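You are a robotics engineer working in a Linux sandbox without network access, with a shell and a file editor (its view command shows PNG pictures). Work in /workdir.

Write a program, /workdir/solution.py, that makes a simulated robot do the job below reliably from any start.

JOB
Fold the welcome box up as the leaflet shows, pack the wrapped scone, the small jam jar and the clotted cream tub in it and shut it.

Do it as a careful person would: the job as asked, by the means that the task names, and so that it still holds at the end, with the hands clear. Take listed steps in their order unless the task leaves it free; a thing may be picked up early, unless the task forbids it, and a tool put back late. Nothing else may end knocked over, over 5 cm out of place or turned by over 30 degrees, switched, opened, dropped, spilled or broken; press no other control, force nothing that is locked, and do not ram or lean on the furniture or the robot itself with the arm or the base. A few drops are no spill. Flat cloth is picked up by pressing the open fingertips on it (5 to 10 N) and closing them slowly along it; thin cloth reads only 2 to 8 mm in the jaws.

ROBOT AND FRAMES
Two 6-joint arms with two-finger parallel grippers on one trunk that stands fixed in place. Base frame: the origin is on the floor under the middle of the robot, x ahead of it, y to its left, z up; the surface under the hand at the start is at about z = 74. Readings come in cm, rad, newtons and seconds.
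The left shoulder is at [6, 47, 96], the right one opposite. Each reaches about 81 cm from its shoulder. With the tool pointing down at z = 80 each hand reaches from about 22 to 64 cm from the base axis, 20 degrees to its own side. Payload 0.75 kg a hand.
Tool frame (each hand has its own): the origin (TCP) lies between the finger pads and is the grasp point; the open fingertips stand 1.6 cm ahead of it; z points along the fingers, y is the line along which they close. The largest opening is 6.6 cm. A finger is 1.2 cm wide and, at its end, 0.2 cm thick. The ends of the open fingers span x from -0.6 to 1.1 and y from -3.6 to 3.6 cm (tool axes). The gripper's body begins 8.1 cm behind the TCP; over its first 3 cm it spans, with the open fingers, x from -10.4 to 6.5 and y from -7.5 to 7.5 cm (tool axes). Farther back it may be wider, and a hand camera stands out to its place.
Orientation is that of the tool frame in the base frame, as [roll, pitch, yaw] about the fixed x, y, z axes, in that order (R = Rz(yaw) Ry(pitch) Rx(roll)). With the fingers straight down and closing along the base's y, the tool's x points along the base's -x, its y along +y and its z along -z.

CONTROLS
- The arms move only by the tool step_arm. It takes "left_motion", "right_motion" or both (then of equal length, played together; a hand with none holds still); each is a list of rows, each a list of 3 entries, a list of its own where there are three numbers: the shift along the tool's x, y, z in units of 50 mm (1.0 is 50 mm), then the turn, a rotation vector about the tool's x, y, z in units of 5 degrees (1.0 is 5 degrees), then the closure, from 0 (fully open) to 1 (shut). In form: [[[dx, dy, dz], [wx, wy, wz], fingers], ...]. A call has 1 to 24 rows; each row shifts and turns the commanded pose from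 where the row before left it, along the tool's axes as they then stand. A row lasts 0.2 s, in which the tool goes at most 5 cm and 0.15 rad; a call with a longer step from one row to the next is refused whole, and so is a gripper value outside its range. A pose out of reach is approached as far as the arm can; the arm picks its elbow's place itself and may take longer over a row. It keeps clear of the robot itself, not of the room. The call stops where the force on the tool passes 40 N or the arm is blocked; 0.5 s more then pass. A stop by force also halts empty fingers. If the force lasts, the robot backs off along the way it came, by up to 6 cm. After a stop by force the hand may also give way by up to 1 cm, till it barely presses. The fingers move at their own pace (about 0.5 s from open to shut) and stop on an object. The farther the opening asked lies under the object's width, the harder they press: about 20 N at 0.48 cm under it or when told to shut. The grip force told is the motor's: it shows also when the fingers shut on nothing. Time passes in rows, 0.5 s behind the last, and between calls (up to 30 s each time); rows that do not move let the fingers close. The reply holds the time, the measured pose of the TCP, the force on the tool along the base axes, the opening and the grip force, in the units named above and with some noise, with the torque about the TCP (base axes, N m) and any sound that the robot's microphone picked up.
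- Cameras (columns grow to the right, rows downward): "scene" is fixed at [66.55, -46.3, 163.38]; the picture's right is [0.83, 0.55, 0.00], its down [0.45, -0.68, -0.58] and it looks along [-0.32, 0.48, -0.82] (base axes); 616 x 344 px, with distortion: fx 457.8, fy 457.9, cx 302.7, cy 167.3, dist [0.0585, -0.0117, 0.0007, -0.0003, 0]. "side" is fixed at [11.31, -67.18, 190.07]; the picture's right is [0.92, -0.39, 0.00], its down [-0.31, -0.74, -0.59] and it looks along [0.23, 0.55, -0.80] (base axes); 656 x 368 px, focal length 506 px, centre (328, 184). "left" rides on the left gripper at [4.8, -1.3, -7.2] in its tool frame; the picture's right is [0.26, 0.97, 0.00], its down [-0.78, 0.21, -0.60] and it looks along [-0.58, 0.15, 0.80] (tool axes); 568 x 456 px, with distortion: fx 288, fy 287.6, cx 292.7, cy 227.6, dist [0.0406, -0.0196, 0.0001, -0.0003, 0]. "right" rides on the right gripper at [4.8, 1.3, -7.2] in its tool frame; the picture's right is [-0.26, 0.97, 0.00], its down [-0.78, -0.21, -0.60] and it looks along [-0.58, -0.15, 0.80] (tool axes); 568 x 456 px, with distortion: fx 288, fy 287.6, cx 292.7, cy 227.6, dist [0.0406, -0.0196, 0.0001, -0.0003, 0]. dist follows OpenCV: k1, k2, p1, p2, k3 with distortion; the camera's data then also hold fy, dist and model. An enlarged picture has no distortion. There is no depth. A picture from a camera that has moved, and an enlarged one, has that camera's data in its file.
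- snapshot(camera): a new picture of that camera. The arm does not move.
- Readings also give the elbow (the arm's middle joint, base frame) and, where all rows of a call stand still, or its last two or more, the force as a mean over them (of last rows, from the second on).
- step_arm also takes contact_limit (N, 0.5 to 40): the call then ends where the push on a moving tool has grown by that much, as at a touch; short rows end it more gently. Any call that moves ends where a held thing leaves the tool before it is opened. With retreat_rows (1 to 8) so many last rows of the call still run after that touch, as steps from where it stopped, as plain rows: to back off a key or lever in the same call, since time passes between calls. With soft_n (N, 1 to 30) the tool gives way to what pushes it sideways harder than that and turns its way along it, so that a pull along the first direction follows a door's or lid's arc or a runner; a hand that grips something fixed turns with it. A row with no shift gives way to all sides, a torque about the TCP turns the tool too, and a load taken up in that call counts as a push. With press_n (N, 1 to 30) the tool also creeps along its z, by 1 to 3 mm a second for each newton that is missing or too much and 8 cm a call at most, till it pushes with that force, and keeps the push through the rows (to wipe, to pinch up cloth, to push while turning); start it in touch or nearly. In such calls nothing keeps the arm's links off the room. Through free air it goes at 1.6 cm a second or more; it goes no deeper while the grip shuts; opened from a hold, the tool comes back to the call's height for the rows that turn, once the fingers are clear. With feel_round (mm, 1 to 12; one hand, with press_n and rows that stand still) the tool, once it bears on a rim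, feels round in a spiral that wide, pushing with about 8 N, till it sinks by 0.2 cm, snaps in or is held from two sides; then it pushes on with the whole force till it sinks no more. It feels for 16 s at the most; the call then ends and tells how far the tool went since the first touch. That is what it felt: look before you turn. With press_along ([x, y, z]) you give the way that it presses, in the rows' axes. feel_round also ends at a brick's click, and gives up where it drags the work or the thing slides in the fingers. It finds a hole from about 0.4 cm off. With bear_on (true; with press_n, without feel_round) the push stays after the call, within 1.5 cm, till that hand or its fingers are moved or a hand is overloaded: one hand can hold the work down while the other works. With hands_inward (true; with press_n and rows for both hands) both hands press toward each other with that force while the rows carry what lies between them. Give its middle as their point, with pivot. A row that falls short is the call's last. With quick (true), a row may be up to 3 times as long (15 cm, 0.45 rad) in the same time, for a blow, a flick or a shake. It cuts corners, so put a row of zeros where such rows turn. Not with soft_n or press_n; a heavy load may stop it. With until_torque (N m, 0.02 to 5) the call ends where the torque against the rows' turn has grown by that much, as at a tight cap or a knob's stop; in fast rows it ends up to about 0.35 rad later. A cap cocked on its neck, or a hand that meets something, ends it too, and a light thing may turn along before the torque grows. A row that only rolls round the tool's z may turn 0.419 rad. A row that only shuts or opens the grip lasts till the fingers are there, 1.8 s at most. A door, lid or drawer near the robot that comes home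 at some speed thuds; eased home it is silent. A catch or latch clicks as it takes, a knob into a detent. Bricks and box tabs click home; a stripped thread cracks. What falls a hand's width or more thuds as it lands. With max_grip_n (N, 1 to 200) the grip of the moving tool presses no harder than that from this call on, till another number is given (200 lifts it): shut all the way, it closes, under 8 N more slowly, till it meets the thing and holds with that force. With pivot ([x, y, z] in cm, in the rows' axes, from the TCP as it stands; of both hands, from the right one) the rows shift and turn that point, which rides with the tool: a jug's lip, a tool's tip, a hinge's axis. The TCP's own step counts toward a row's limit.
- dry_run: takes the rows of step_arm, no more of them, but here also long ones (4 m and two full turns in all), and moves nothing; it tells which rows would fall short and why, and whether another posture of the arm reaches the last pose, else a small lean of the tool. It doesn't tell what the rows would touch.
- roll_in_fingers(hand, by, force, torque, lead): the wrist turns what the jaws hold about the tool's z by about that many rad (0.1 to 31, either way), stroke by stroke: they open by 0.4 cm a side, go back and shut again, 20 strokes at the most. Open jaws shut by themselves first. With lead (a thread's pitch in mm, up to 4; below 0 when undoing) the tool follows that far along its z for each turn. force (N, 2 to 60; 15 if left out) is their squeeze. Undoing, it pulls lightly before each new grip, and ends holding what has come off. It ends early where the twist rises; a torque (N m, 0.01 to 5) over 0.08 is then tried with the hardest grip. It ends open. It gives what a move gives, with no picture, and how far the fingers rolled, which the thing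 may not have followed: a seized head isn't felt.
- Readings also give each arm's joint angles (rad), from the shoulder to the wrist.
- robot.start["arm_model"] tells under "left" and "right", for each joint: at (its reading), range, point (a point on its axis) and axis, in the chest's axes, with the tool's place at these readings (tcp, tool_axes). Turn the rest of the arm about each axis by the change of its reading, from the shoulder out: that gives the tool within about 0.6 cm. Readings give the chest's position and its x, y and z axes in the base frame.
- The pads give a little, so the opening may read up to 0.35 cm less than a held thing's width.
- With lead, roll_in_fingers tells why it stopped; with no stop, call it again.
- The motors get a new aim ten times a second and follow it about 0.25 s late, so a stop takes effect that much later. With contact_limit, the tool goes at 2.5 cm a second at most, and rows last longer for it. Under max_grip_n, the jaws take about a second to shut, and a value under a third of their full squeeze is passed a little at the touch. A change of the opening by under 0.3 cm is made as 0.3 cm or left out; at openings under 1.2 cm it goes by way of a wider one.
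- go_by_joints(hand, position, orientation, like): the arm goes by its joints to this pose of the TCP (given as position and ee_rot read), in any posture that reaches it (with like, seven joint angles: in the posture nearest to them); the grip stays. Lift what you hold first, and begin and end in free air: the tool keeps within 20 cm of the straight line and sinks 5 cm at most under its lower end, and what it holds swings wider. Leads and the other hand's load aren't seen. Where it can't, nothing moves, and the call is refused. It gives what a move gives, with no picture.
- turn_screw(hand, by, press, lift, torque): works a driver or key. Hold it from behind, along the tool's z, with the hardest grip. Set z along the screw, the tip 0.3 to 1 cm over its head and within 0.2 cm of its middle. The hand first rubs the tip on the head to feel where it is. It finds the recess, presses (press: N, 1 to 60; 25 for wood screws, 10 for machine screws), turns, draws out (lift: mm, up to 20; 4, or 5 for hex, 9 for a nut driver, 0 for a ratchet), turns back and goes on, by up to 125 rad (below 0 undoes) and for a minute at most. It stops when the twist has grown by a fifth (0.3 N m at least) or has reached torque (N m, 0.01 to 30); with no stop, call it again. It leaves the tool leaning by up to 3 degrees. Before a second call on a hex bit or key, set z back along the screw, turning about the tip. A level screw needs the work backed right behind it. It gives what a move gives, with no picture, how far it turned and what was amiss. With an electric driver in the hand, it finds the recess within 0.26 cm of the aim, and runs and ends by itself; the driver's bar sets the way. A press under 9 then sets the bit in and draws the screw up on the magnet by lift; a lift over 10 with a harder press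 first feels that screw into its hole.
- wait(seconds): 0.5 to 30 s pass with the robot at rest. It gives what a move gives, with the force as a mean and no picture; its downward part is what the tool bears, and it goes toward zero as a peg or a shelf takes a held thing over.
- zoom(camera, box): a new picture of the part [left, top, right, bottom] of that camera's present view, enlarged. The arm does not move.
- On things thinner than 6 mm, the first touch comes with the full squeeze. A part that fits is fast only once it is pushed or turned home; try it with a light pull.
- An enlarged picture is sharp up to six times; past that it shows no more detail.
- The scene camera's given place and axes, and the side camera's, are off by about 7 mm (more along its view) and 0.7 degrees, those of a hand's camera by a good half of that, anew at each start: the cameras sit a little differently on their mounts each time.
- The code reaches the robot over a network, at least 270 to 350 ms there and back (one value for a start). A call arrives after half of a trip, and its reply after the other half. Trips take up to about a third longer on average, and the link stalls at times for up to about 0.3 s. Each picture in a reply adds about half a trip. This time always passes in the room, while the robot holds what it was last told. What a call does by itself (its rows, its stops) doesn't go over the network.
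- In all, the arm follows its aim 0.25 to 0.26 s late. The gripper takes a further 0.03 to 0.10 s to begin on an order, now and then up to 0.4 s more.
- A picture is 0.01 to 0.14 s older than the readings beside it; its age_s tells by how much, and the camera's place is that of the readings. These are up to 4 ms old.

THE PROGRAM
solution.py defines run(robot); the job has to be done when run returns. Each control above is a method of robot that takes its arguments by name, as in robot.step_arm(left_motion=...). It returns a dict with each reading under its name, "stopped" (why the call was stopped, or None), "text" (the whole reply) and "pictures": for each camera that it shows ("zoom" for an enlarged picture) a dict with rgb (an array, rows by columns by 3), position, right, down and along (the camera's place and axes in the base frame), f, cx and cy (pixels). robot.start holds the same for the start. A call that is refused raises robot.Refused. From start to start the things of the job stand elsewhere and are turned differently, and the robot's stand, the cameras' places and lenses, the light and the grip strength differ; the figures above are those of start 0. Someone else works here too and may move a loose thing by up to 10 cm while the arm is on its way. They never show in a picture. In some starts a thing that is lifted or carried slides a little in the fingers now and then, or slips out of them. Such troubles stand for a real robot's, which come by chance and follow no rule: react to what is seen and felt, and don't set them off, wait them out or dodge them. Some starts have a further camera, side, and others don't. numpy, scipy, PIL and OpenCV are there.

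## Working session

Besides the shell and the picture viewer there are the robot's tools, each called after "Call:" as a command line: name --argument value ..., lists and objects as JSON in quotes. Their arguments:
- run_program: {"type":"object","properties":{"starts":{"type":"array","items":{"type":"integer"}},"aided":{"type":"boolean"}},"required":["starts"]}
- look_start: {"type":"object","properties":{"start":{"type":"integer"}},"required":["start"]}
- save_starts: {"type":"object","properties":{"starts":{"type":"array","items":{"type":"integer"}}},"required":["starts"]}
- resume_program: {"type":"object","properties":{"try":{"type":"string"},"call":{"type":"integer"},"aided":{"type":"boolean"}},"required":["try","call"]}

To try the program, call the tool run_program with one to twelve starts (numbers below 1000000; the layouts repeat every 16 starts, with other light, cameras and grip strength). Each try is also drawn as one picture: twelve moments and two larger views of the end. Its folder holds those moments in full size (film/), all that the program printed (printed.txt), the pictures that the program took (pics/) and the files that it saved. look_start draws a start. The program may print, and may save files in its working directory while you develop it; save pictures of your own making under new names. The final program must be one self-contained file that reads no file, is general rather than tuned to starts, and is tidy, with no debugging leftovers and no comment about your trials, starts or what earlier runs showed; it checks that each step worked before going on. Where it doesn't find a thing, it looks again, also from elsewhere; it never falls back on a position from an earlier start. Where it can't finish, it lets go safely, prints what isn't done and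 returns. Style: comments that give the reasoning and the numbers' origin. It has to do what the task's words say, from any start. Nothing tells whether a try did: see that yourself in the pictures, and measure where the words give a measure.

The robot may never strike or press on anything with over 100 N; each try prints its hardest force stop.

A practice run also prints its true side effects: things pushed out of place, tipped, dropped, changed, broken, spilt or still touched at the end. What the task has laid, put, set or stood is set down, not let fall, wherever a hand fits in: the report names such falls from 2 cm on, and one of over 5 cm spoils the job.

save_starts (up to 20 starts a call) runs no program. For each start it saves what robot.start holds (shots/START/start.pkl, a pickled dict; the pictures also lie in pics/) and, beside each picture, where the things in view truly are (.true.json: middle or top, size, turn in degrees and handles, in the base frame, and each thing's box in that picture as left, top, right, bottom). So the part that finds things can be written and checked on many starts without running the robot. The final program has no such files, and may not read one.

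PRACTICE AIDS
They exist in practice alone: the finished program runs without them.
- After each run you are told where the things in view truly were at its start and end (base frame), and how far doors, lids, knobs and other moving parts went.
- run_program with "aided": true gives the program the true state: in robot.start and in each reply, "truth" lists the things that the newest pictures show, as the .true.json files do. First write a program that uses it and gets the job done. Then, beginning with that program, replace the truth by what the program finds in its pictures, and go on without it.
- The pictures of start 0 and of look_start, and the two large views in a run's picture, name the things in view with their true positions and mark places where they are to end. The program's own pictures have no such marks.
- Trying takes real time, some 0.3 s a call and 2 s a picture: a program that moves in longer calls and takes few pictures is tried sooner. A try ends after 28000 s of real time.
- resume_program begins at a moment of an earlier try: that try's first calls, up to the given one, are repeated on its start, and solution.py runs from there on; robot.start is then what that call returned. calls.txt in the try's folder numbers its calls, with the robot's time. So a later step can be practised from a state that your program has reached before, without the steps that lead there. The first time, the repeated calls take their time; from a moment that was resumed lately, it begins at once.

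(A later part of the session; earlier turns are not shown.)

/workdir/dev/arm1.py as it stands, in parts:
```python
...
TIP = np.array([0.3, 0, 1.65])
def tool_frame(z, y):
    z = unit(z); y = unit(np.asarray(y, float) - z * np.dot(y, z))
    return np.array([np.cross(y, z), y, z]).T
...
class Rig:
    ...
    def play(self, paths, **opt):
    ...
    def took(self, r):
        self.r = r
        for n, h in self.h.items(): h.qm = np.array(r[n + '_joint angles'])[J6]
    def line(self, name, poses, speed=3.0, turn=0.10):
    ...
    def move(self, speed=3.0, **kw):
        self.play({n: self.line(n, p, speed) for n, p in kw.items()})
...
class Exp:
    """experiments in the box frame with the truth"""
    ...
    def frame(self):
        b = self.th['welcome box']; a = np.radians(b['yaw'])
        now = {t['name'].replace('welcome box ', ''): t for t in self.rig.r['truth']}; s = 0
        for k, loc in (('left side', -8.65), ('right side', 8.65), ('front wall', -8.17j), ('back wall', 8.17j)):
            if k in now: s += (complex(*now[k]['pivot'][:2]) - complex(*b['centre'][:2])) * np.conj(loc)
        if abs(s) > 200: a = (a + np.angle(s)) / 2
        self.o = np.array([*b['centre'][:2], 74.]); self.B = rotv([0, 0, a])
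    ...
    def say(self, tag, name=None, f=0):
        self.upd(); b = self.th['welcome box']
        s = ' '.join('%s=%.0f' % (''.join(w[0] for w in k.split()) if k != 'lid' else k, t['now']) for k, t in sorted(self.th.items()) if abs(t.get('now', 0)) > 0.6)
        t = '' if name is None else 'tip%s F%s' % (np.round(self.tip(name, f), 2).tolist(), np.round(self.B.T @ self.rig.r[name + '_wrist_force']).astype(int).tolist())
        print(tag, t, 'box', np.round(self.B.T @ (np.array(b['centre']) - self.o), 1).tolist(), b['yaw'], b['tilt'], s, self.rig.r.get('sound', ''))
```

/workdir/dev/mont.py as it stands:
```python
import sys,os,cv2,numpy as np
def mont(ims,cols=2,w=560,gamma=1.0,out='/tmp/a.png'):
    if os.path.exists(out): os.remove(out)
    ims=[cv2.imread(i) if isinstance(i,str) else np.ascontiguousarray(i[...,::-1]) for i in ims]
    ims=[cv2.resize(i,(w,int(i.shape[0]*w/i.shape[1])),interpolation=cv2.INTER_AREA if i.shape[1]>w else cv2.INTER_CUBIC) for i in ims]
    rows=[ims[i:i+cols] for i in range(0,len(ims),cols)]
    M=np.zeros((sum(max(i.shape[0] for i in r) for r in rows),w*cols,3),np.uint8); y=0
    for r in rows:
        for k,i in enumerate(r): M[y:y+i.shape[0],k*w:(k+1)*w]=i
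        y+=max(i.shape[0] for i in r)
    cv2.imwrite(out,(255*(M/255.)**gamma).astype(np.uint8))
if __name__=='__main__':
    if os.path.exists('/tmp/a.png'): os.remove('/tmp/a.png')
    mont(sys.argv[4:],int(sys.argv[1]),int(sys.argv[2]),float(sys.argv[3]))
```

Call:
run_program --starts '[5]' --aided true

```text
start 5: the program ran to its end; ended at 59 s after 30 calls; force stops 0; side effects: cream tea box is still touched; picture: runs/012_start5/film.png
truly, at the start (base frame, cm): welcome box middle [44.8, 3.0, 74.1], turned -6.0 degrees; wrapped scone middle [61.6, -16.2, 75.5], turned 135.0 degrees; welcome box inside top [44.8, 3.2, 74.3], turned -6.0 degrees; small jam jar middle [44.7, -21.6, 75.6], turned 63.0 degrees; clotted cream tub middle [38.3, -30.2, 75.3], turned -17.0 degrees; welcome box left side middle [33.6, 4.3, 74.1], turned to -0.0 degrees (shut 90.0, open 0.0); welcome box left back ear middle [34.8, 15.0, 74.1], turned to 0.0 degrees (shut 90.0, open 0.0); welcome box back wall middle [46.0, 13.8, 74.1], turned to -0.0 degrees (shut 90.0, open 0.0); welcome box left front ear middle [32.4, -6.4, 74.1], turned to -0.0 degrees (shut 90.0, open 0.0); welcome box front wall middle [43.6, -7.7, 74.1], turned to -0.0 degrees (shut 90.0, open 0.0); welcome box inner wall middle [43.0, -13.6, 74.1], turned to -0.0 degrees (shut 90.0, open 0.0); welcome box left lid wing middle [37.0, 25.5, 74.1], turned to 0.0 degrees (shut 90.0, open 0.0); welcome box wall top middle [43.3, -10.7, 74.1], turned to -0.0 degrees (shut 90.0, open 0.0); welcome box lid middle [47.2, 24.0, 74.1], turned to 0.0 degrees (shut 90.0, open 0.0); welcome box right side middle [56.1, 1.8, 74.1], turned to -0.0 degrees (shut 90.0, open 0.0); welcome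 box right back ear middle [57.2, 12.5, 74.1], turned to 0.0 degrees (shut 90.0, open 0.0)
truly, at the end (base frame, cm): welcome box middle [45.0, 3.0, 74.1], turned -6.0 degrees; wrapped scone middle [61.6, -16.2, 75.5], turned 135.0 degrees; welcome box inside top [45.1, 3.1, 74.3], turned -6.0 degrees; small jam jar middle [44.7, -21.6, 75.6], turned 63.0 degrees; clotted cream tub middle [38.3, -30.2, 75.3], turned -17.0 degrees; welcome box front wall middle [43.9, -7.8, 74.2], turned to 0.0 degrees (shut 90.0, open 0.0); welcome box right side middle [56.3, 1.8, 74.2], turned to 0.0 degrees (shut 90.0, open 0.0); welcome box back wall middle [46.2, 13.7, 74.1], turned to 0.0 degrees (shut 90.0, open 0.0); welcome box left side middle [33.8, 4.2, 74.2], turned to 0.0 degrees (shut 90.0, open 0.0); welcome box wall top middle [43.6, -10.8, 74.2], turned to -0.0 degrees (shut 90.0, open 0.0); welcome box right front ear middle [55.2, -8.9, 74.2], turned to 0.0 degrees (shut 90.0, open 0.0); welcome box left front ear middle [32.7, -6.5, 74.2], turned to 0.0 degrees (shut 90.0, open 0.0); welcome box inner wall middle [43.3, -13.7, 74.2], turned to -0.0 degrees (shut 90.0, open 0.0); welcome box right back ear middle [57.4, 12.5, 74.2], turned to 0.0 degrees (shut 90.0, open 0.0); welcome box left back ear middle [34.9, 14.9, 74.2], turned to 0.0 degrees (shut 90.0, open 0.0); welcome box lid middle [47.3, 24.0, 74.1], turned to -0.0 degrees (shut 90.0, open 0.0)
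truly, parts that move: welcome box left side turns from 90 (shut) to 0 (open) degrees: -0 at the start, -0 to 0.2 on the way, 0 at the end; welcome box left back ear turns from 90 (shut) to 0 (open) degrees: 0 at the start, 0 to 0 on the way, 0 at the end; welcome box back wall turns from 90 (shut) to 0 (open) degrees: -0 at the start, -0 to -0 on the way, 0 at the end; welcome box left front ear turns from 90 (shut) to 0 (open) degrees: -0 at the start, -0 to -0 on the way, 0 at the end; welcome box front wall turns from 90 (shut) to 0 (open) degrees: -0 at the start, -0 to -0 on the way, 0 at the end; welcome box inner wall turns from 90 (shut) to 0 (open) degrees: -0 at the start, -0 to -0 on the way, -0 at the end; welcome box left lid wing turns from 90 (shut) to 0 (open) degrees: 0 at the start, 0 to 0 on the way, -0 at the end; welcome box wall top turns from 90 (shut) to 0 (open) degrees: -0 at the start, -0 to -0 on the way, -0 at the end
hold tip[1.55, -0.35, 0.62] F[-3, -6, 14] box [0.0, 0.0, 0.1] -6.0 0  
down 10 tip[-14.25, -0.68, 0.39] F[-4, 11, 13] box [0.0, 0.0, 0.1] -6.0 0  
edge tip[-13.28, -0.86, 0.21] F[-14, 19, 10] box [0.0, 0.0, 0.1] -6.0 0  
a2 tip[-13.34, -0.77, 0.33] F[-8, 11, 3] box [0.0, 0.0, 0.1] -6.0 0  
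a6 tip[-13.37, -0.75, 0.33] F[-5, 7, -1] box [0.0, 0.0, 0.1] -6.0 0  
a12 tip[-13.33, -0.59, 0.53] F[-6, 6, -5] box [0.0, 0.0, 0.1] -6.0 0  
a25 tip[-12.79, -0.73, 1.29] F[-1, 1, -6] box [0.0, 0.0, 0.1] -6.0 0  
down 25 tip[-14.81, -0.76, -0.11] F[-1, 3, 5] box [0.0, 0.0, 0.1] -6.0 0  
edge tip[-13.94, -1.25, -0.17] F[-14, 13, 6] box [0.0, 0.0, 0.1] -6.0 0  
a2 tip[-13.96, -1.16, -0.03] F[-5, 1, -2] box [0.0, 0.0, 0.1] -6.0 0  
a6 tip[-13.87, -1.04, -0.05] F[-3, -4, -7] box [0.0, 0.0, 0.1] -6.0 0  
a12 tip[-13.76, -0.92, 0.17] F[-4, 0, -7] box [0.0, 0.0, 0.1] -6.0 0  
a25 tip[-12.8, -0.75, 1.37] F[0, 1, -7] box [0.0, 0.0, 0.1] -6.0 0  
down 42 tip[-14.58, -1.09, -0.1] F[-2, 4, 4] box [0.0, 0.0, 0.1] -6.0 0  
edge tip[-13.66, -1.39, -0.1] F[-10, 10, 7] box [0.2, 0.0, 0.1] -6.0 0  
a2 tip[-13.62, -1.25, -0.11] F[1, -9, -6] box [0.2, 0.0, 0.1] -6.0 0  
a6 tip[-13.39, -1.01, 0.25] F[4, -9, -7] box [0.2, 0.0, 0.1] -6.0 0  
a12 tip[-13.16, -0.9, 0.75] F[1, -2, -7] box [0.2, 0.0, 0.1] -6.0 0  
a25 tip[-12.68, -0.7, 1.5] F[0, 1, -7] box [0.2, 0.0, 0.1] -6.0 0  
wait  box [0.2, 0.0, 0.1] -6.0 0
```

```bash
cd /workdir; python3 dev/mont.py 3 380 0.7 runs/012_start5/pics/*zoom.png
```

```text
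(no output)
```

View /tmp/a.png

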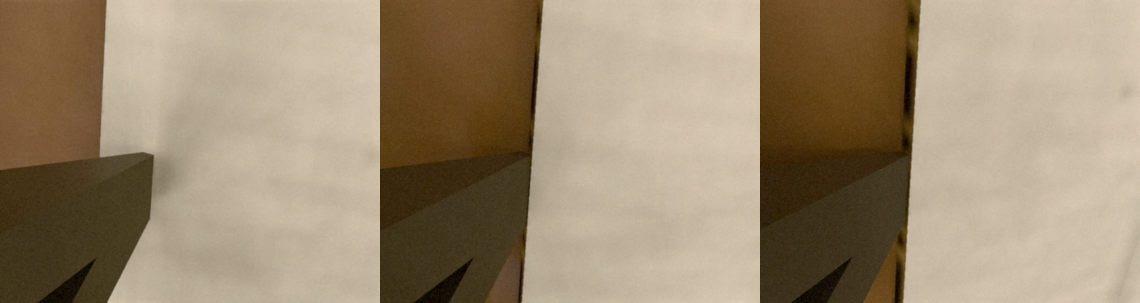

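```bash
cd /workdir; cat dev/kin.py dev/cam.py dev/arm1.py > solution.py; cat >> solution.py <<'E'
def run(robot):
    E=Exp(robot); rig=E.rig; P=E.pose
    zr=[0.35,0.65,-0.65]; yr=[-1,0.3,0]; V=-1
    rig.move(right=[P([1,V,6],zr,yr,1)])
    rig.move(1.0,right=[P([1,V,-1.6],zr,yr,1)]); E.say('hold','right')
    for tilt,over in ((40,1.1),(40,1.8),(25,1.8)):
        t=np.radians(tilt); zl=[np.sin(t),0,-np.cos(t)]; yl=[1,0,0]; E.frame()
        rig.move(left=[P([-14.8,V,9],zl,yl,0,-1),P([-14.8,V,2],zl,yl,0,-1)])
        rig.move(0.7,left=[P([-14.8,V,-0.15],zl,yl,0,-1)]); E.say('down %d'%tilt,'left',-1)
        rig.move(0.4,left=[P([-13.8+over,V,-0.15],zl,yl,0,-1)]); E.say('edge','left',-1)
        def arc(a,r,g=0): return P([-8.65-r*np.cos(np.radians(a)),V,0.13+r*np.sin(np.radians(a))],zl,yl,g,-1)
        for a in (3,8,15,25):
            rig.move(0.25,left=[arc(a,5.15-over)]); E.say('a%d'%a,'left',-1)
        if E.th['left side']['now']>5:
            for a in (45,70,90,110,130):
                rig.move(0.6,left=[arc(a/2,3.7),arc(a,3.7)]); E.say('a%d'%a,'left',-1)
                rig.move(0.6,left=[arc(a/2,3.7),arc(12,3.9)]); E.say('  back')
            break
        rig.move(left=[P([-14.8,V,9],zl,yl,0,-1)])
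    rig.took(robot.wait(seconds=10)); E.say('wait')
E
```

```text
(no output)
```

Call:
run_program --starts '[5]' --aided true

```text
start 5: the program ran to its end; ended at 59 s after 27 calls; force stops 0; side effects: cream tea box is still touched; picture: runs/013_start5/film.png
truly, at the start (base frame, cm): welcome box middle [44.8, 3.0, 74.1], turned -6.0 degrees; wrapped scone middle [61.6, -16.2, 75.5], turned 135.0 degrees; welcome box inside top [44.8, 3.2, 74.3], turned -6.0 degrees; small jam jar middle [44.7, -21.6, 75.6], turned 63.0 degrees; clotted cream tub middle [38.3, -30.2, 75.3], turned -17.0 degrees; welcome box left side middle [33.6, 4.3, 74.1], turned to -0.0 degrees (shut 90.0, open 0.0); welcome box left back ear middle [34.8, 15.0, 74.1], turned to 0.0 degrees (shut 90.0, open 0.0); welcome box back wall middle [46.0, 13.8, 74.1], turned to -0.0 degrees (shut 90.0, open 0.0); welcome box left front ear middle [32.4, -6.4, 74.1], turned to -0.0 degrees (shut 90.0, open 0.0); welcome box front wall middle [43.6, -7.7, 74.1], turned to -0.0 degrees (shut 90.0, open 0.0); welcome box inner wall middle [43.0, -13.6, 74.1], turned to -0.0 degrees (shut 90.0, open 0.0); welcome box left lid wing middle [37.0, 25.5, 74.1], turned to 0.0 degrees (shut 90.0, open 0.0); welcome box wall top middle [43.3, -10.7, 74.1], turned to -0.0 degrees (shut 90.0, open 0.0); welcome box lid middle [47.2, 24.0, 74.1], turned to 0.0 degrees (shut 90.0, open 0.0); welcome box right side middle [56.1, 1.8, 74.1], turned to -0.0 degrees (shut 90.0, open 0.0); welcome box right back ear middle [57.2, 12.5, 74.1], turned to 0.0 degrees (shut 90.0, open 0.0)
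truly, at the end (base frame, cm): welcome box middle [46.3, 2.8, 74.1], turned -5.0 degrees; wrapped scone middle [61.6, -16.2, 75.5], turned 135.0 degrees; welcome box inside top [46.3, 3.0, 74.3], turned -5.0 degrees; small jam jar middle [44.7, -21.6, 75.6], turned 63.0 degrees; clotted cream tub middle [38.3, -30.2, 75.3], turned -17.0 degrees; welcome box front wall middle [45.4, -8.0, 74.2], turned to 0.0 degrees (shut 90.0, open 0.0); welcome box left side middle [35.0, 3.8, 74.1], turned to 0.0 degrees (shut 90.0, open 0.0); welcome box right side middle [57.5, 1.9, 74.2], turned to 0.0 degrees (shut 90.0, open 0.0); welcome box back wall middle [47.2, 13.6, 74.1], turned to 0.0 degrees (shut 90.0, open 0.0); welcome box wall top middle [45.1, -10.9, 74.2], turned to -0.0 degrees (shut 90.0, open 0.0); welcome box left front ear middle [34.1, -6.9, 74.2], turned to 0.0 degrees (shut 90.0, open 0.0); welcome box right front ear middle [56.6, -8.8, 74.2], turned to 0.0 degrees (shut 90.0, open 0.0); welcome box inner wall middle [44.9, -13.9, 74.2], turned to -0.0 degrees (shut 90.0, open 0.0); welcome box left back ear middle [35.9, 14.5, 74.2], turned to 0.0 degrees (shut 90.0, open 0.0); welcome box right back ear middle [58.4, 12.6, 74.2], turned to 0.0 degrees (shut 90.0, open 0.0); welcome box lid middle [48.0, 23.9, 74.1], turned to -0.0 degrees (shut 90.0, open 0.0)
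truly, parts that move: welcome box left side turns from 90 (shut) to 0 (open) degrees: -0 at the start, -0 to 1.6 on the way, 0 at the end; welcome box left back ear turns from 90 (shut) to 0 (open) degrees: 0 at the start, 0 to 0 on the way, 0 at the end; welcome box back wall turns from 90 (shut) to 0 (open) degrees: -0 at the start, -0 to -0 on the way, 0 at the end; welcome box left front ear turns from 90 (shut) to 0 (open) degrees: -0 at the start, -0 to -0 on the way, 0 at the end; welcome box front wall turns from 90 (shut) to 0 (open) degrees: -0 at the start, -0 to -0 on the way, 0 at the end; welcome box inner wall turns from 90 (shut) to 0 (open) degrees: -0 at the start, -0 to -0 on the way, -0 at the end; welcome box left lid wing turns from 90 (shut) to 0 (open) degrees: 0 at the start, 0 to 0 on the way, 0 at the end; welcome box wall top turns from 90 (shut) to 0 (open) degrees: -0 at the start, -0 to -0 on the way, -0 at the end
hold tip[1.81, -0.06, 0.62] F[-4, -6, 15] box [0.0, 0.0, 0.1] -6.0 0  
down 40 tip[-14.83, -0.96, -0.07] F[-7, 12, 8] box [0.0, 0.0, 0.1] -6.0 0  
edge tip[-13.52, -1.46, -0.18] F[-12, 9, 7] box [0.4, 0.0, 0.1] -6.0 0  
a3 tip[-13.45, -1.29, -0.15] F[-8, 2, -3] box [0.4, -0.1, 0.1] -6.0 0  
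a8 tip[-13.41, -1.13, -0.1] F[-5, -1, -7] box [0.4, -0.1, 0.1] -6.0 0  
a15 tip[-12.56, -0.95, 0.6] F[2, -6, -9] box [0.5, -0.0, 0.1] -6.0 0  
a25 tip[-12.32, -0.79, 1.34] F[0, 0, -7] box [0.5, -0.0, 0.1] -6.0 0  
down 40 tip[-14.55, -0.78, -0.09] F[-6, 11, 7] box [0.0, 0.0, 0.1] -6.0 0  
edge tip[-13.0, -1.76, -0.11] F[-17, 10, 10] box [0.8, -0.0, 0.1] -5.0 0  
a3 tip[-13.01, -1.65, -0.14] F[-9, 2, -2] box [0.9, -0.0, 0.1] -5.0 0  
a8 tip[-12.92, -1.51, -0.1] F[-6, -9, -6] box [0.9, -0.0, 0.1] -5.0 0  
a15 tip[-12.98, -1.4, -0.08] F[-4, -7, -9] box [0.9, -0.0, 0.1] -5.0 0  
a25 tip[-12.88, -1.32, 0.18] F[-6, -3, -12] box [0.9, -0.0, 0.1] -5.0 0 ls=2 
down 25 tip[-13.88, -0.8, 0.71] F[1, 4, 12] box [0.1, 0.0, 0.1] -5.0 0 ls=1 
edge tip[-11.89, -0.8, 0.12] F[-11, 14, 7] box [0.1, 0.0, 0.1] -5.0 0  
a3 tip[-11.88, -0.57, 0.07] F[-4, 8, -2] box [0.1, 0.0, 0.1] -5.0 0  
a8 tip[-11.88, -0.63, 0.12] F[0, 4, -5] box [0.1, 0.0, 0.1] -5.0 0  
a15 tip[-11.91, -0.6, 0.32] F[0, 4, -7] box [0.1, 0.0, 0.1] -5.0 0  
a25 tip[-11.8, -0.69, 0.81] F[-1, 1, -7] box [0.1, 0.0, 0.1] -5.0 0  
wait  box [0.1, 0.0, 0.1] -5.0 0
```

```bash
cd /workdir; sed -i "s/'%s=%.0f' %/'%s=%.1f' %/; s/t.get('now', 0)) > 0.6/t.get('now', 0)) > 0.25/" dev/arm1.py; cat dev/kin.py dev/cam.py dev/arm1.py > solution.py; cat >> solution.py <<'E'
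def run(robot):
    E=Exp(robot); rig=E.rig; P=E.pose
    zr=[0.5,0.6,-0.6]; yr=[-1,0.8,0]; V=-3
    rig.move(right=[P([12,V,6],zr,yr,1)])
    rig.move(1.0,right=[P([12,V,-1.2],zr,yr,1)]); E.say('hold','right')
    t=np.radians(40); zl=[np.sin(t),0,-np.cos(t)]; yl=[1,0,0]; E.frame()
    L=lambda u,z,g=0: P([u,V,z],zl,yl,g,-1)
    rig.move(left=[L(-14.8,9),L(-14.8,2)])
    rig.move(0.7,left=[L(-14.8,-0.15)]); E.say('down','left',-1)
    rig.move(0.4,left=[L(-12.7,-0.15)]); E.say('edge','left',-1)
    for z in (0.3,0.7,1.2,2.0):
        rig.move(0.25,left=[L(-12.7,z)]); E.say('z%.1f'%z,'left',-1)
    robot.snapshot(camera='left')
    rig.move(0.4,left=[L(-11.5,1.6)]); E.say('in','left',-1)
    rig.move(0.4,left=[L(-11.0,0.8)]); E.say('in','left',-1)
    robot.snapshot(camera='left')
    zr=[0.35,0.65,-0.65]; yr=[-1,0.3,0]; E.frame()
    rig.move(right=[P([12,V,3],zr,yr,1),P([0,V,3],zr,yr,1)]); E.say('over','right')
    rig.move(1.0,right=[P([0,V,-1.6],zr,yr,1)]); E.say('hold','right')
    def arc(a,r,g=0): return P([-8.65-r*np.cos(np.radians(a)),V,0.13+r*np.sin(np.radians(a))],zl,yl,g,-1)
    for a in (25,45,70,90,110,130):
        rig.move(0.6,left=[arc(a/2,3.5),arc(a,3.5)]); E.say('a%d'%a,'left',-1)
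        rig.move(0.6,left=[arc(a/2,3.5),arc(5,3.5)]); E.say('  back')
    rig.took(robot.wait(seconds=10)); E.say('wait')
E
```

```text
(no output)
```

Call:
run_program --starts '[5]' --aided true

```text
start 5: the program ran to its end; ended at 71 s after 28 calls; force stops 0; side effects: cream tea box is still touched; picture: runs/014_start5/film.png
truly, at the start (base frame, cm): welcome box middle [44.8, 3.0, 74.1], turned -6.0 degrees; wrapped scone middle [61.6, -16.2, 75.5], turned 135.0 degrees; welcome box inside top [44.8, 3.2, 74.3], turned -6.0 degrees; small jam jar middle [44.7, -21.6, 75.6], turned 63.0 degrees; clotted cream tub middle [38.3, -30.2, 75.3], turned -17.0 degrees; welcome box left side middle [33.6, 4.3, 74.1], turned to -0.0 degrees (shut 90.0, open 0.0); welcome box left back ear middle [34.8, 15.0, 74.1], turned to 0.0 degrees (shut 90.0, open 0.0); welcome box back wall middle [46.0, 13.8, 74.1], turned to -0.0 degrees (shut 90.0, open 0.0); welcome box left front ear middle [32.4, -6.4, 74.1], turned to -0.0 degrees (shut 90.0, open 0.0); welcome box front wall middle [43.6, -7.7, 74.1], turned to -0.0 degrees (shut 90.0, open 0.0); welcome box inner wall middle [43.0, -13.6, 74.1], turned to -0.0 degrees (shut 90.0, open 0.0); welcome box left lid wing middle [37.0, 25.5, 74.1], turned to 0.0 degrees (shut 90.0, open 0.0); welcome box wall top middle [43.3, -10.7, 74.1], turned to -0.0 degrees (shut 90.0, open 0.0); welcome box lid middle [47.2, 24.0, 74.1], turned to 0.0 degrees (shut 90.0, open 0.0); welcome box right side middle [56.1, 1.8, 74.1], turned to -0.0 degrees (shut 90.0, open 0.0); welcome box right back ear middle [57.2, 12.5, 74.1], turned to 0.0 degrees (shut 90.0, open 0.0)
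truly, at the end (base frame, cm): welcome box middle [45.5, 3.2, 74.1], turned -6.0 degrees; wrapped scone middle [61.6, -16.2, 75.5], turned 135.0 degrees; welcome box inside top [45.5, 3.4, 74.3], turned -6.0 degrees; small jam jar middle [44.7, -21.6, 75.6], turned 63.0 degrees; clotted cream tub middle [38.3, -30.2, 75.3], turned -17.0 degrees; welcome box left side middle [34.2, 4.4, 74.2], turned to 0.6 degrees (shut 90.0, open 0.0); welcome box front wall middle [44.3, -7.6, 74.2], turned to 0.0 degrees (shut 90.0, open 0.0); welcome box left front ear middle [33.1, -6.3, 74.2], turned to -0.0 degrees (shut 90.0, open 0.0); welcome box wall top middle [44.0, -10.6, 74.2], turned to -0.0 degrees (shut 90.0, open 0.0); welcome box right side middle [56.7, 2.0, 74.2], turned to 0.0 degrees (shut 90.0, open 0.0); welcome box right front ear middle [55.6, -8.7, 74.2], turned to 0.0 degrees (shut 90.0, open 0.0); welcome box inner wall middle [43.7, -13.5, 74.2], turned to -0.0 degrees (shut 90.0, open 0.0); welcome box back wall middle [46.6, 14.0, 74.1], turned to 0.0 degrees (shut 90.0, open 0.0); welcome box left back ear middle [35.3, 15.1, 74.2], turned to -0.0 degrees (shut 90.0, open 0.0); welcome box right back ear middle [57.8, 12.7, 74.2], turned to 0.0 degrees (shut 90.0, open 0.0); welcome box lid middle [47.7, 24.2, 74.1], turned to -0.0 degrees (shut 90.0, open 0.0)
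truly, parts that move: welcome box left side turns from 90 (shut) to 0 (open) degrees: -0 at the start, -0 to 0.6 on the way, 0.6 at the end; welcome box left back ear turns from 90 (shut) to 0 (open) degrees: 0 at the start, 0 to 0 on the way, -0 at the end; welcome box back wall turns from 90 (shut) to 0 (open) degrees: -0 at the start, -0 to 0.3 on the way, 0 at the end; welcome box left front ear turns from 90 (shut) to 0 (open) degrees: -0 at the start, -0 to -0 on the way, -0 at the end; welcome box front wall turns from 90 (shut) to 0 (open) degrees: -0 at the start, -0 to -0 on the way, 0 at the end; welcome box inner wall turns from 90 (shut) to 0 (open) degrees: -0 at the start, -0 to -0 on the way, -0 at the end; welcome box left lid wing turns from 90 (shut) to 0 (open) degrees: 0 at the start, 0 to 0 on the way, 0 at the end; welcome box wall top turns from 90 (shut) to 0 (open) degrees: -0 at the start, -0 to -0 on the way, -0 at the end
hold tip[12.77, -2.92, 0.49] F[-4, -6, 16] box [0.0, 0.0, 0.2] -6.0 0  
down tip[-14.72, -2.78, -0.15] F[-5, 13, 6] box [0.0, 0.0, 0.2] -6.0 0  
edge tip[-13.55, -3.6, -0.11] F[-13, 9, 6] box [0.3, -0.2, 0.2] -6.0 0  
z0.3 tip[-13.51, -3.45, -0.13] F[-3, -3, -3] box [0.4, -0.1, 0.2] -6.0 0  
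z0.7 tip[-13.43, -3.29, -0.13] F[-2, -9, -9] box [0.5, -0.0, 0.2] -6.0 0  
z1.2 tip[-13.35, -3.27, 0.38] F[0, -12, -9] box [0.5, -0.0, 0.3] -6.0 1 bw=0.3 ls=0.5 rs=1.0 
z2.0 tip[-12.62, -2.75, 1.44] F[6, -11, -8] box [0.5, -0.0, 0.2] -6.0 0 ls=0.6 
in tip[-11.43, -2.93, 1.52] F[-6, 11, 4] box [0.5, -0.0, 0.2] -6.0 0 ls=0.6 
in tip[-10.86, -3.02, 0.78] F[-6, 10, 5] box [0.5, -0.0, 0.2] -6.0 0 ls=0.6 
over tip[0.35, -4.31, 1.36] F[4, 6, -10] box [0.0, 0.0, 0.2] -6.0 0 ls=0.6 
hold tip[0.95, -2.57, 0.54] F[-4, -6, 21] box [0.2, 0.3, 0.1] -6.0 0 ls=0.6 
a25 tip[-11.84, -2.9, 1.17] F[5, -11, -8] box [0.2, 0.3, 0.1] -6.0 0 ls=0.6 
  back  box [0.2, 0.3, 0.1] -6.0 0 ls=0.6 
a45 tip[-11.13, -2.69, 2.04] F[-1, 1, -7] box [0.2, 0.3, 0.1] -6.0 0 ls=0.6 
  back  box [0.2, 0.3, 0.1] -6.0 0 ls=0.6 
a70 tip[-9.94, -2.52, 2.76] F[-1, 1, -6] box [0.2, 0.3, 0.1] -6.0 0 ls=0.6 
  back  box [0.2, 0.3, 0.1] -6.0 0 ls=0.6 
a90 tip[-8.68, -2.79, 3.33] F[-5, 8, -1] box [0.2, 0.3, 0.1] -6.0 0 ls=0.6 
  back  box [0.2, 0.3, 0.1] -6.0 0 ls=0.6 
a110 tip[-7.56, -3.12, 3.3] F[-8, 13, 4] box [0.2, 0.3, 0.1] -6.0 0 ls=0.6 
  back  box [0.2, 0.3, 0.1] -6.0 0 ls=0.6 
a130 tip[-6.73, -3.35, 2.76] F[-11, 12, 5] box [0.2, 0.3, 0.1] -6.0 0 ls=0.6 
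  back  box [0.2, 0.3, 0.1] -6.0 0 ls=0.6 
wait  box [0.2, 0.3, 0.1] -6.0 0 ls=0.6
```

```bash
cd /workdir; cat dev/kin.py dev/cam.py dev/arm1.py > solution.py; cat >> solution.py <<'E'
def run(robot):
    E=Exp(robot); rig=E.rig; P=E.pose; V=0
    def L(th,w,dz,g,u=-7.75,lean=-0.05):
        t=np.radians(th); R=E.B@tool_frame([-np.sin(t),lean,-np.cos(t)],[np.cos(t),0,-np.sin(t)])
        return E.o+E.B@np.array([u,V,0.3+dz])-R@(TIP+[0,w/2+0.09,0]),R,g
    rig.move(left=[L(-3,6.6,8,0),L(-3,6.6,1.5,0)])
    rig.move(0.6,left=[L(-3,6.6,-1.2,0)]); E.say('down in','left',1); E.say('down out','left',-1)
    rig.play({'left':[(rig.h['left'].q,1)]*5},max_grip_n=5); E.say('pinch %s %s'%(rig.r['left_width'],rig.r['left_grip_force']),'left',-1)
    robot.snapshot(camera='left')
    for th in (0,4,10,20,30,40):
        rig.play({'left':rig.line('left',[L(th,rig.r['left_width'],-1.2,1)],turn=0.04)}); E.say('th%d %s %s'%(th,rig.r['left_width'],rig.r['left_grip_force']),'left',-1)
    robot.snapshot(camera='left')
    rig.play({'left':[(rig.h['left'].q,0)]*4}); E.say('open','left',-1)
    rig.took(robot.wait(seconds=10)); E.say('wait')
E
```

```text
(no output)
```

Call:
run_program --starts '[5]' --aided true

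```text
start 5: the program ran to its end; ended at 39 s after 13 calls; force stops 0; side effects: none; picture: runs/015_start5/film.png
truly, at the start (base frame, cm): welcome box middle [44.8, 3.0, 74.1], turned -6.0 degrees; wrapped scone middle [61.6, -16.2, 75.5], turned 135.0 degrees; welcome box inside top [44.8, 3.2, 74.3], turned -6.0 degrees; small jam jar middle [44.7, -21.6, 75.6], turned 63.0 degrees; clotted cream tub middle [38.3, -30.2, 75.3], turned -17.0 degrees; welcome box left side middle [33.6, 4.3, 74.1], turned to -0.0 degrees (shut 90.0, open 0.0); welcome box left back ear middle [34.8, 15.0, 74.1], turned to 0.0 degrees (shut 90.0, open 0.0); welcome box back wall middle [46.0, 13.8, 74.1], turned to -0.0 degrees (shut 90.0, open 0.0); welcome box left front ear middle [32.4, -6.4, 74.1], turned to -0.0 degrees (shut 90.0, open 0.0); welcome box front wall middle [43.6, -7.7, 74.1], turned to -0.0 degrees (shut 90.0, open 0.0); welcome box inner wall middle [43.0, -13.6, 74.1], turned to -0.0 degrees (shut 90.0, open 0.0); welcome box left lid wing middle [37.0, 25.5, 74.1], turned to 0.0 degrees (shut 90.0, open 0.0); welcome box wall top middle [43.3, -10.7, 74.1], turned to -0.0 degrees (shut 90.0, open 0.0); welcome box lid middle [47.2, 24.0, 74.1], turned to 0.0 degrees (shut 90.0, open 0.0); welcome box right side middle [56.1, 1.8, 74.1], turned to -0.0 degrees (shut 90.0, open 0.0); welcome box right back ear middle [57.2, 12.5, 74.1], turned to 0.0 degrees (shut 90.0, open 0.0)
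truly, at the end (base frame, cm): welcome box middle [44.9, 2.6, 74.2], turned -6.0 degrees; wrapped scone middle [61.6, -16.2, 75.5], turned 135.0 degrees; welcome box inside top [45.0, 2.8, 74.3], turned -6.0 degrees; small jam jar middle [44.7, -21.6, 75.6], turned 63.0 degrees; clotted cream tub middle [38.3, -30.2, 75.3], turned -17.0 degrees; welcome box left side middle [33.7, 3.8, 74.2], turned to 0.0 degrees (shut 90.0, open 0.0); welcome box left front ear middle [32.6, -6.9, 74.2], turned to 0.0 degrees (shut 90.0, open 0.0); welcome box left back ear middle [34.9, 14.5, 74.2], turned to 0.0 degrees (shut 90.0, open 0.0); welcome box front wall middle [43.8, -8.2, 74.2], turned to 0.0 degrees (shut 90.0, open 0.0); welcome box back wall middle [46.1, 13.4, 74.2], turned to -0.0 degrees (shut 90.0, open 0.0); welcome box wall top middle [43.5, -11.1, 74.2], turned to -0.0 degrees (shut 90.0, open 0.0); welcome box inner wall middle [43.1, -14.1, 74.2], turned to -0.0 degrees (shut 90.0, open 0.0); welcome box right side middle [56.2, 1.4, 74.2], turned to 0.0 degrees (shut 90.0, open 0.0); welcome box right front ear middle [55.0, -9.3, 74.2], turned to 0.0 degrees (shut 90.0, open 0.0); welcome box right back ear middle [57.3, 12.1, 74.2], turned to 0.0 degrees (shut 90.0, open 0.0); welcome box left lid wing middle [37.1, 25.0, 74.2], turned to 0.0 degrees (shut 90.0, open 0.0)
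truly, parts that move: welcome box left side turns from 90 (shut) to 0 (open) degrees: -0 at the start, -0 to 0.1 on the way, 0 at the end; welcome box left back ear turns from 90 (shut) to 0 (open) degrees: 0 at the start, 0 to 0 on the way, 0 at the end; welcome box back wall turns from 90 (shut) to 0 (open) degrees: -0 at the start, -0 to -0 on the way, -0 at the end; welcome box left front ear turns from 90 (shut) to 0 (open) degrees: -0 at the start, -0 to -0 on the way, 0 at the end; welcome box front wall turns from 90 (shut) to 0 (open) degrees: -0 at the start, -0 to -0 on the way, 0 at the end; welcome box inner wall turns from 90 (shut) to 0 (open) degrees: -0 at the start, -0 to -0 on the way, -0 at the end; welcome box left lid wing turns from 90 (shut) to 0 (open) degrees: 0 at the start, 0 to 0 on the way, 0 at the end; welcome box wall top turns from 90 (shut) to 0 (open) degrees: -0 at the start, -0 to -0 on the way, -0 at the end
down in tip[-7.83, -0.22, 0.11] F[-5, 5, 19] box [0.0, 0.0, 0.1] -6.0 0  
down out tip[-14.6, -0.15, -0.27] F[-5, 5, 19] box [0.0, 0.0, 0.1] -6.0 0  
pinch 6.43 3.6 tip[-14.62, -0.12, -0.26] F[-9, 11, 21] box [0.0, 0.0, 0.1] -6.0 0  
th0 5.75 6.5 tip[-13.78, -0.35, -0.06] F[-9, 9, 12] box [0.2, -0.1, 0.1] -6.0 0  
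th4 3.5 1.0 tip[-11.91, -0.27, 0.25] F[-4, 6, 8] box [-0.1, -0.1, 0.1] -6.0 0  
th10 1.02 0.1 tip[-9.91, -0.3, 0.19] F[-10, 11, 10] box [-0.5, -0.2, 0.1] -7.0 0  
th20 0.0 11.4 tip[-8.67, -0.5, 0.07] F[-17, 14, 9] box [-0.2, -0.3, 0.1] -7.0 0  
IK short left [37.8  3.5 74.6] 6.6
th30 0.0 11.2 tip[-6.63, -1.17, 4.67] F[-16, 13, 1] box [0.1, -0.4, 0.2] -6.0 0  
IK short left [38.1  3.5 74.4] 19.03
NOTE None {'left hand out of reach, approached as far as the arm can': 'row 3 (row 3: the arm is stretched; short by 1.2 cm and 0.017 rad)'}
th40 0.0 11.3 tip[-7.24, -0.42, 11.57] F[0, -1, -5] box [0.1, -0.4, 0.2] -6.0 0  
open tip[-10.12, -0.27, 13.67] F[-1, 0, -5] box [0.1, -0.4, 0.2] -6.0 0  
wait  box [0.1, -0.4, 0.2] -6.0 0
```

```bash
cd /workdir; ls; ls dev runs
```

```text
dev
pics
runs
shots
solution.py
start0
dev:
an_calib.py
an_calib2.py
an_joint.py
an_margin.py
an_out.py
an_outline.py
an_tips.py
an_tips2.py
an_top.py
arm0.py
arm1.py
blank_mosaic.npy
cam.py
kin.py
mont.py

runs:
002_start6
003_start0
004_start0
004_start13
005_start1
006_start13
006_start5
007_start13
008_start13
009_start13
010_start13
011_start13
012_start5
013_start5
014_start5
015_start5
```

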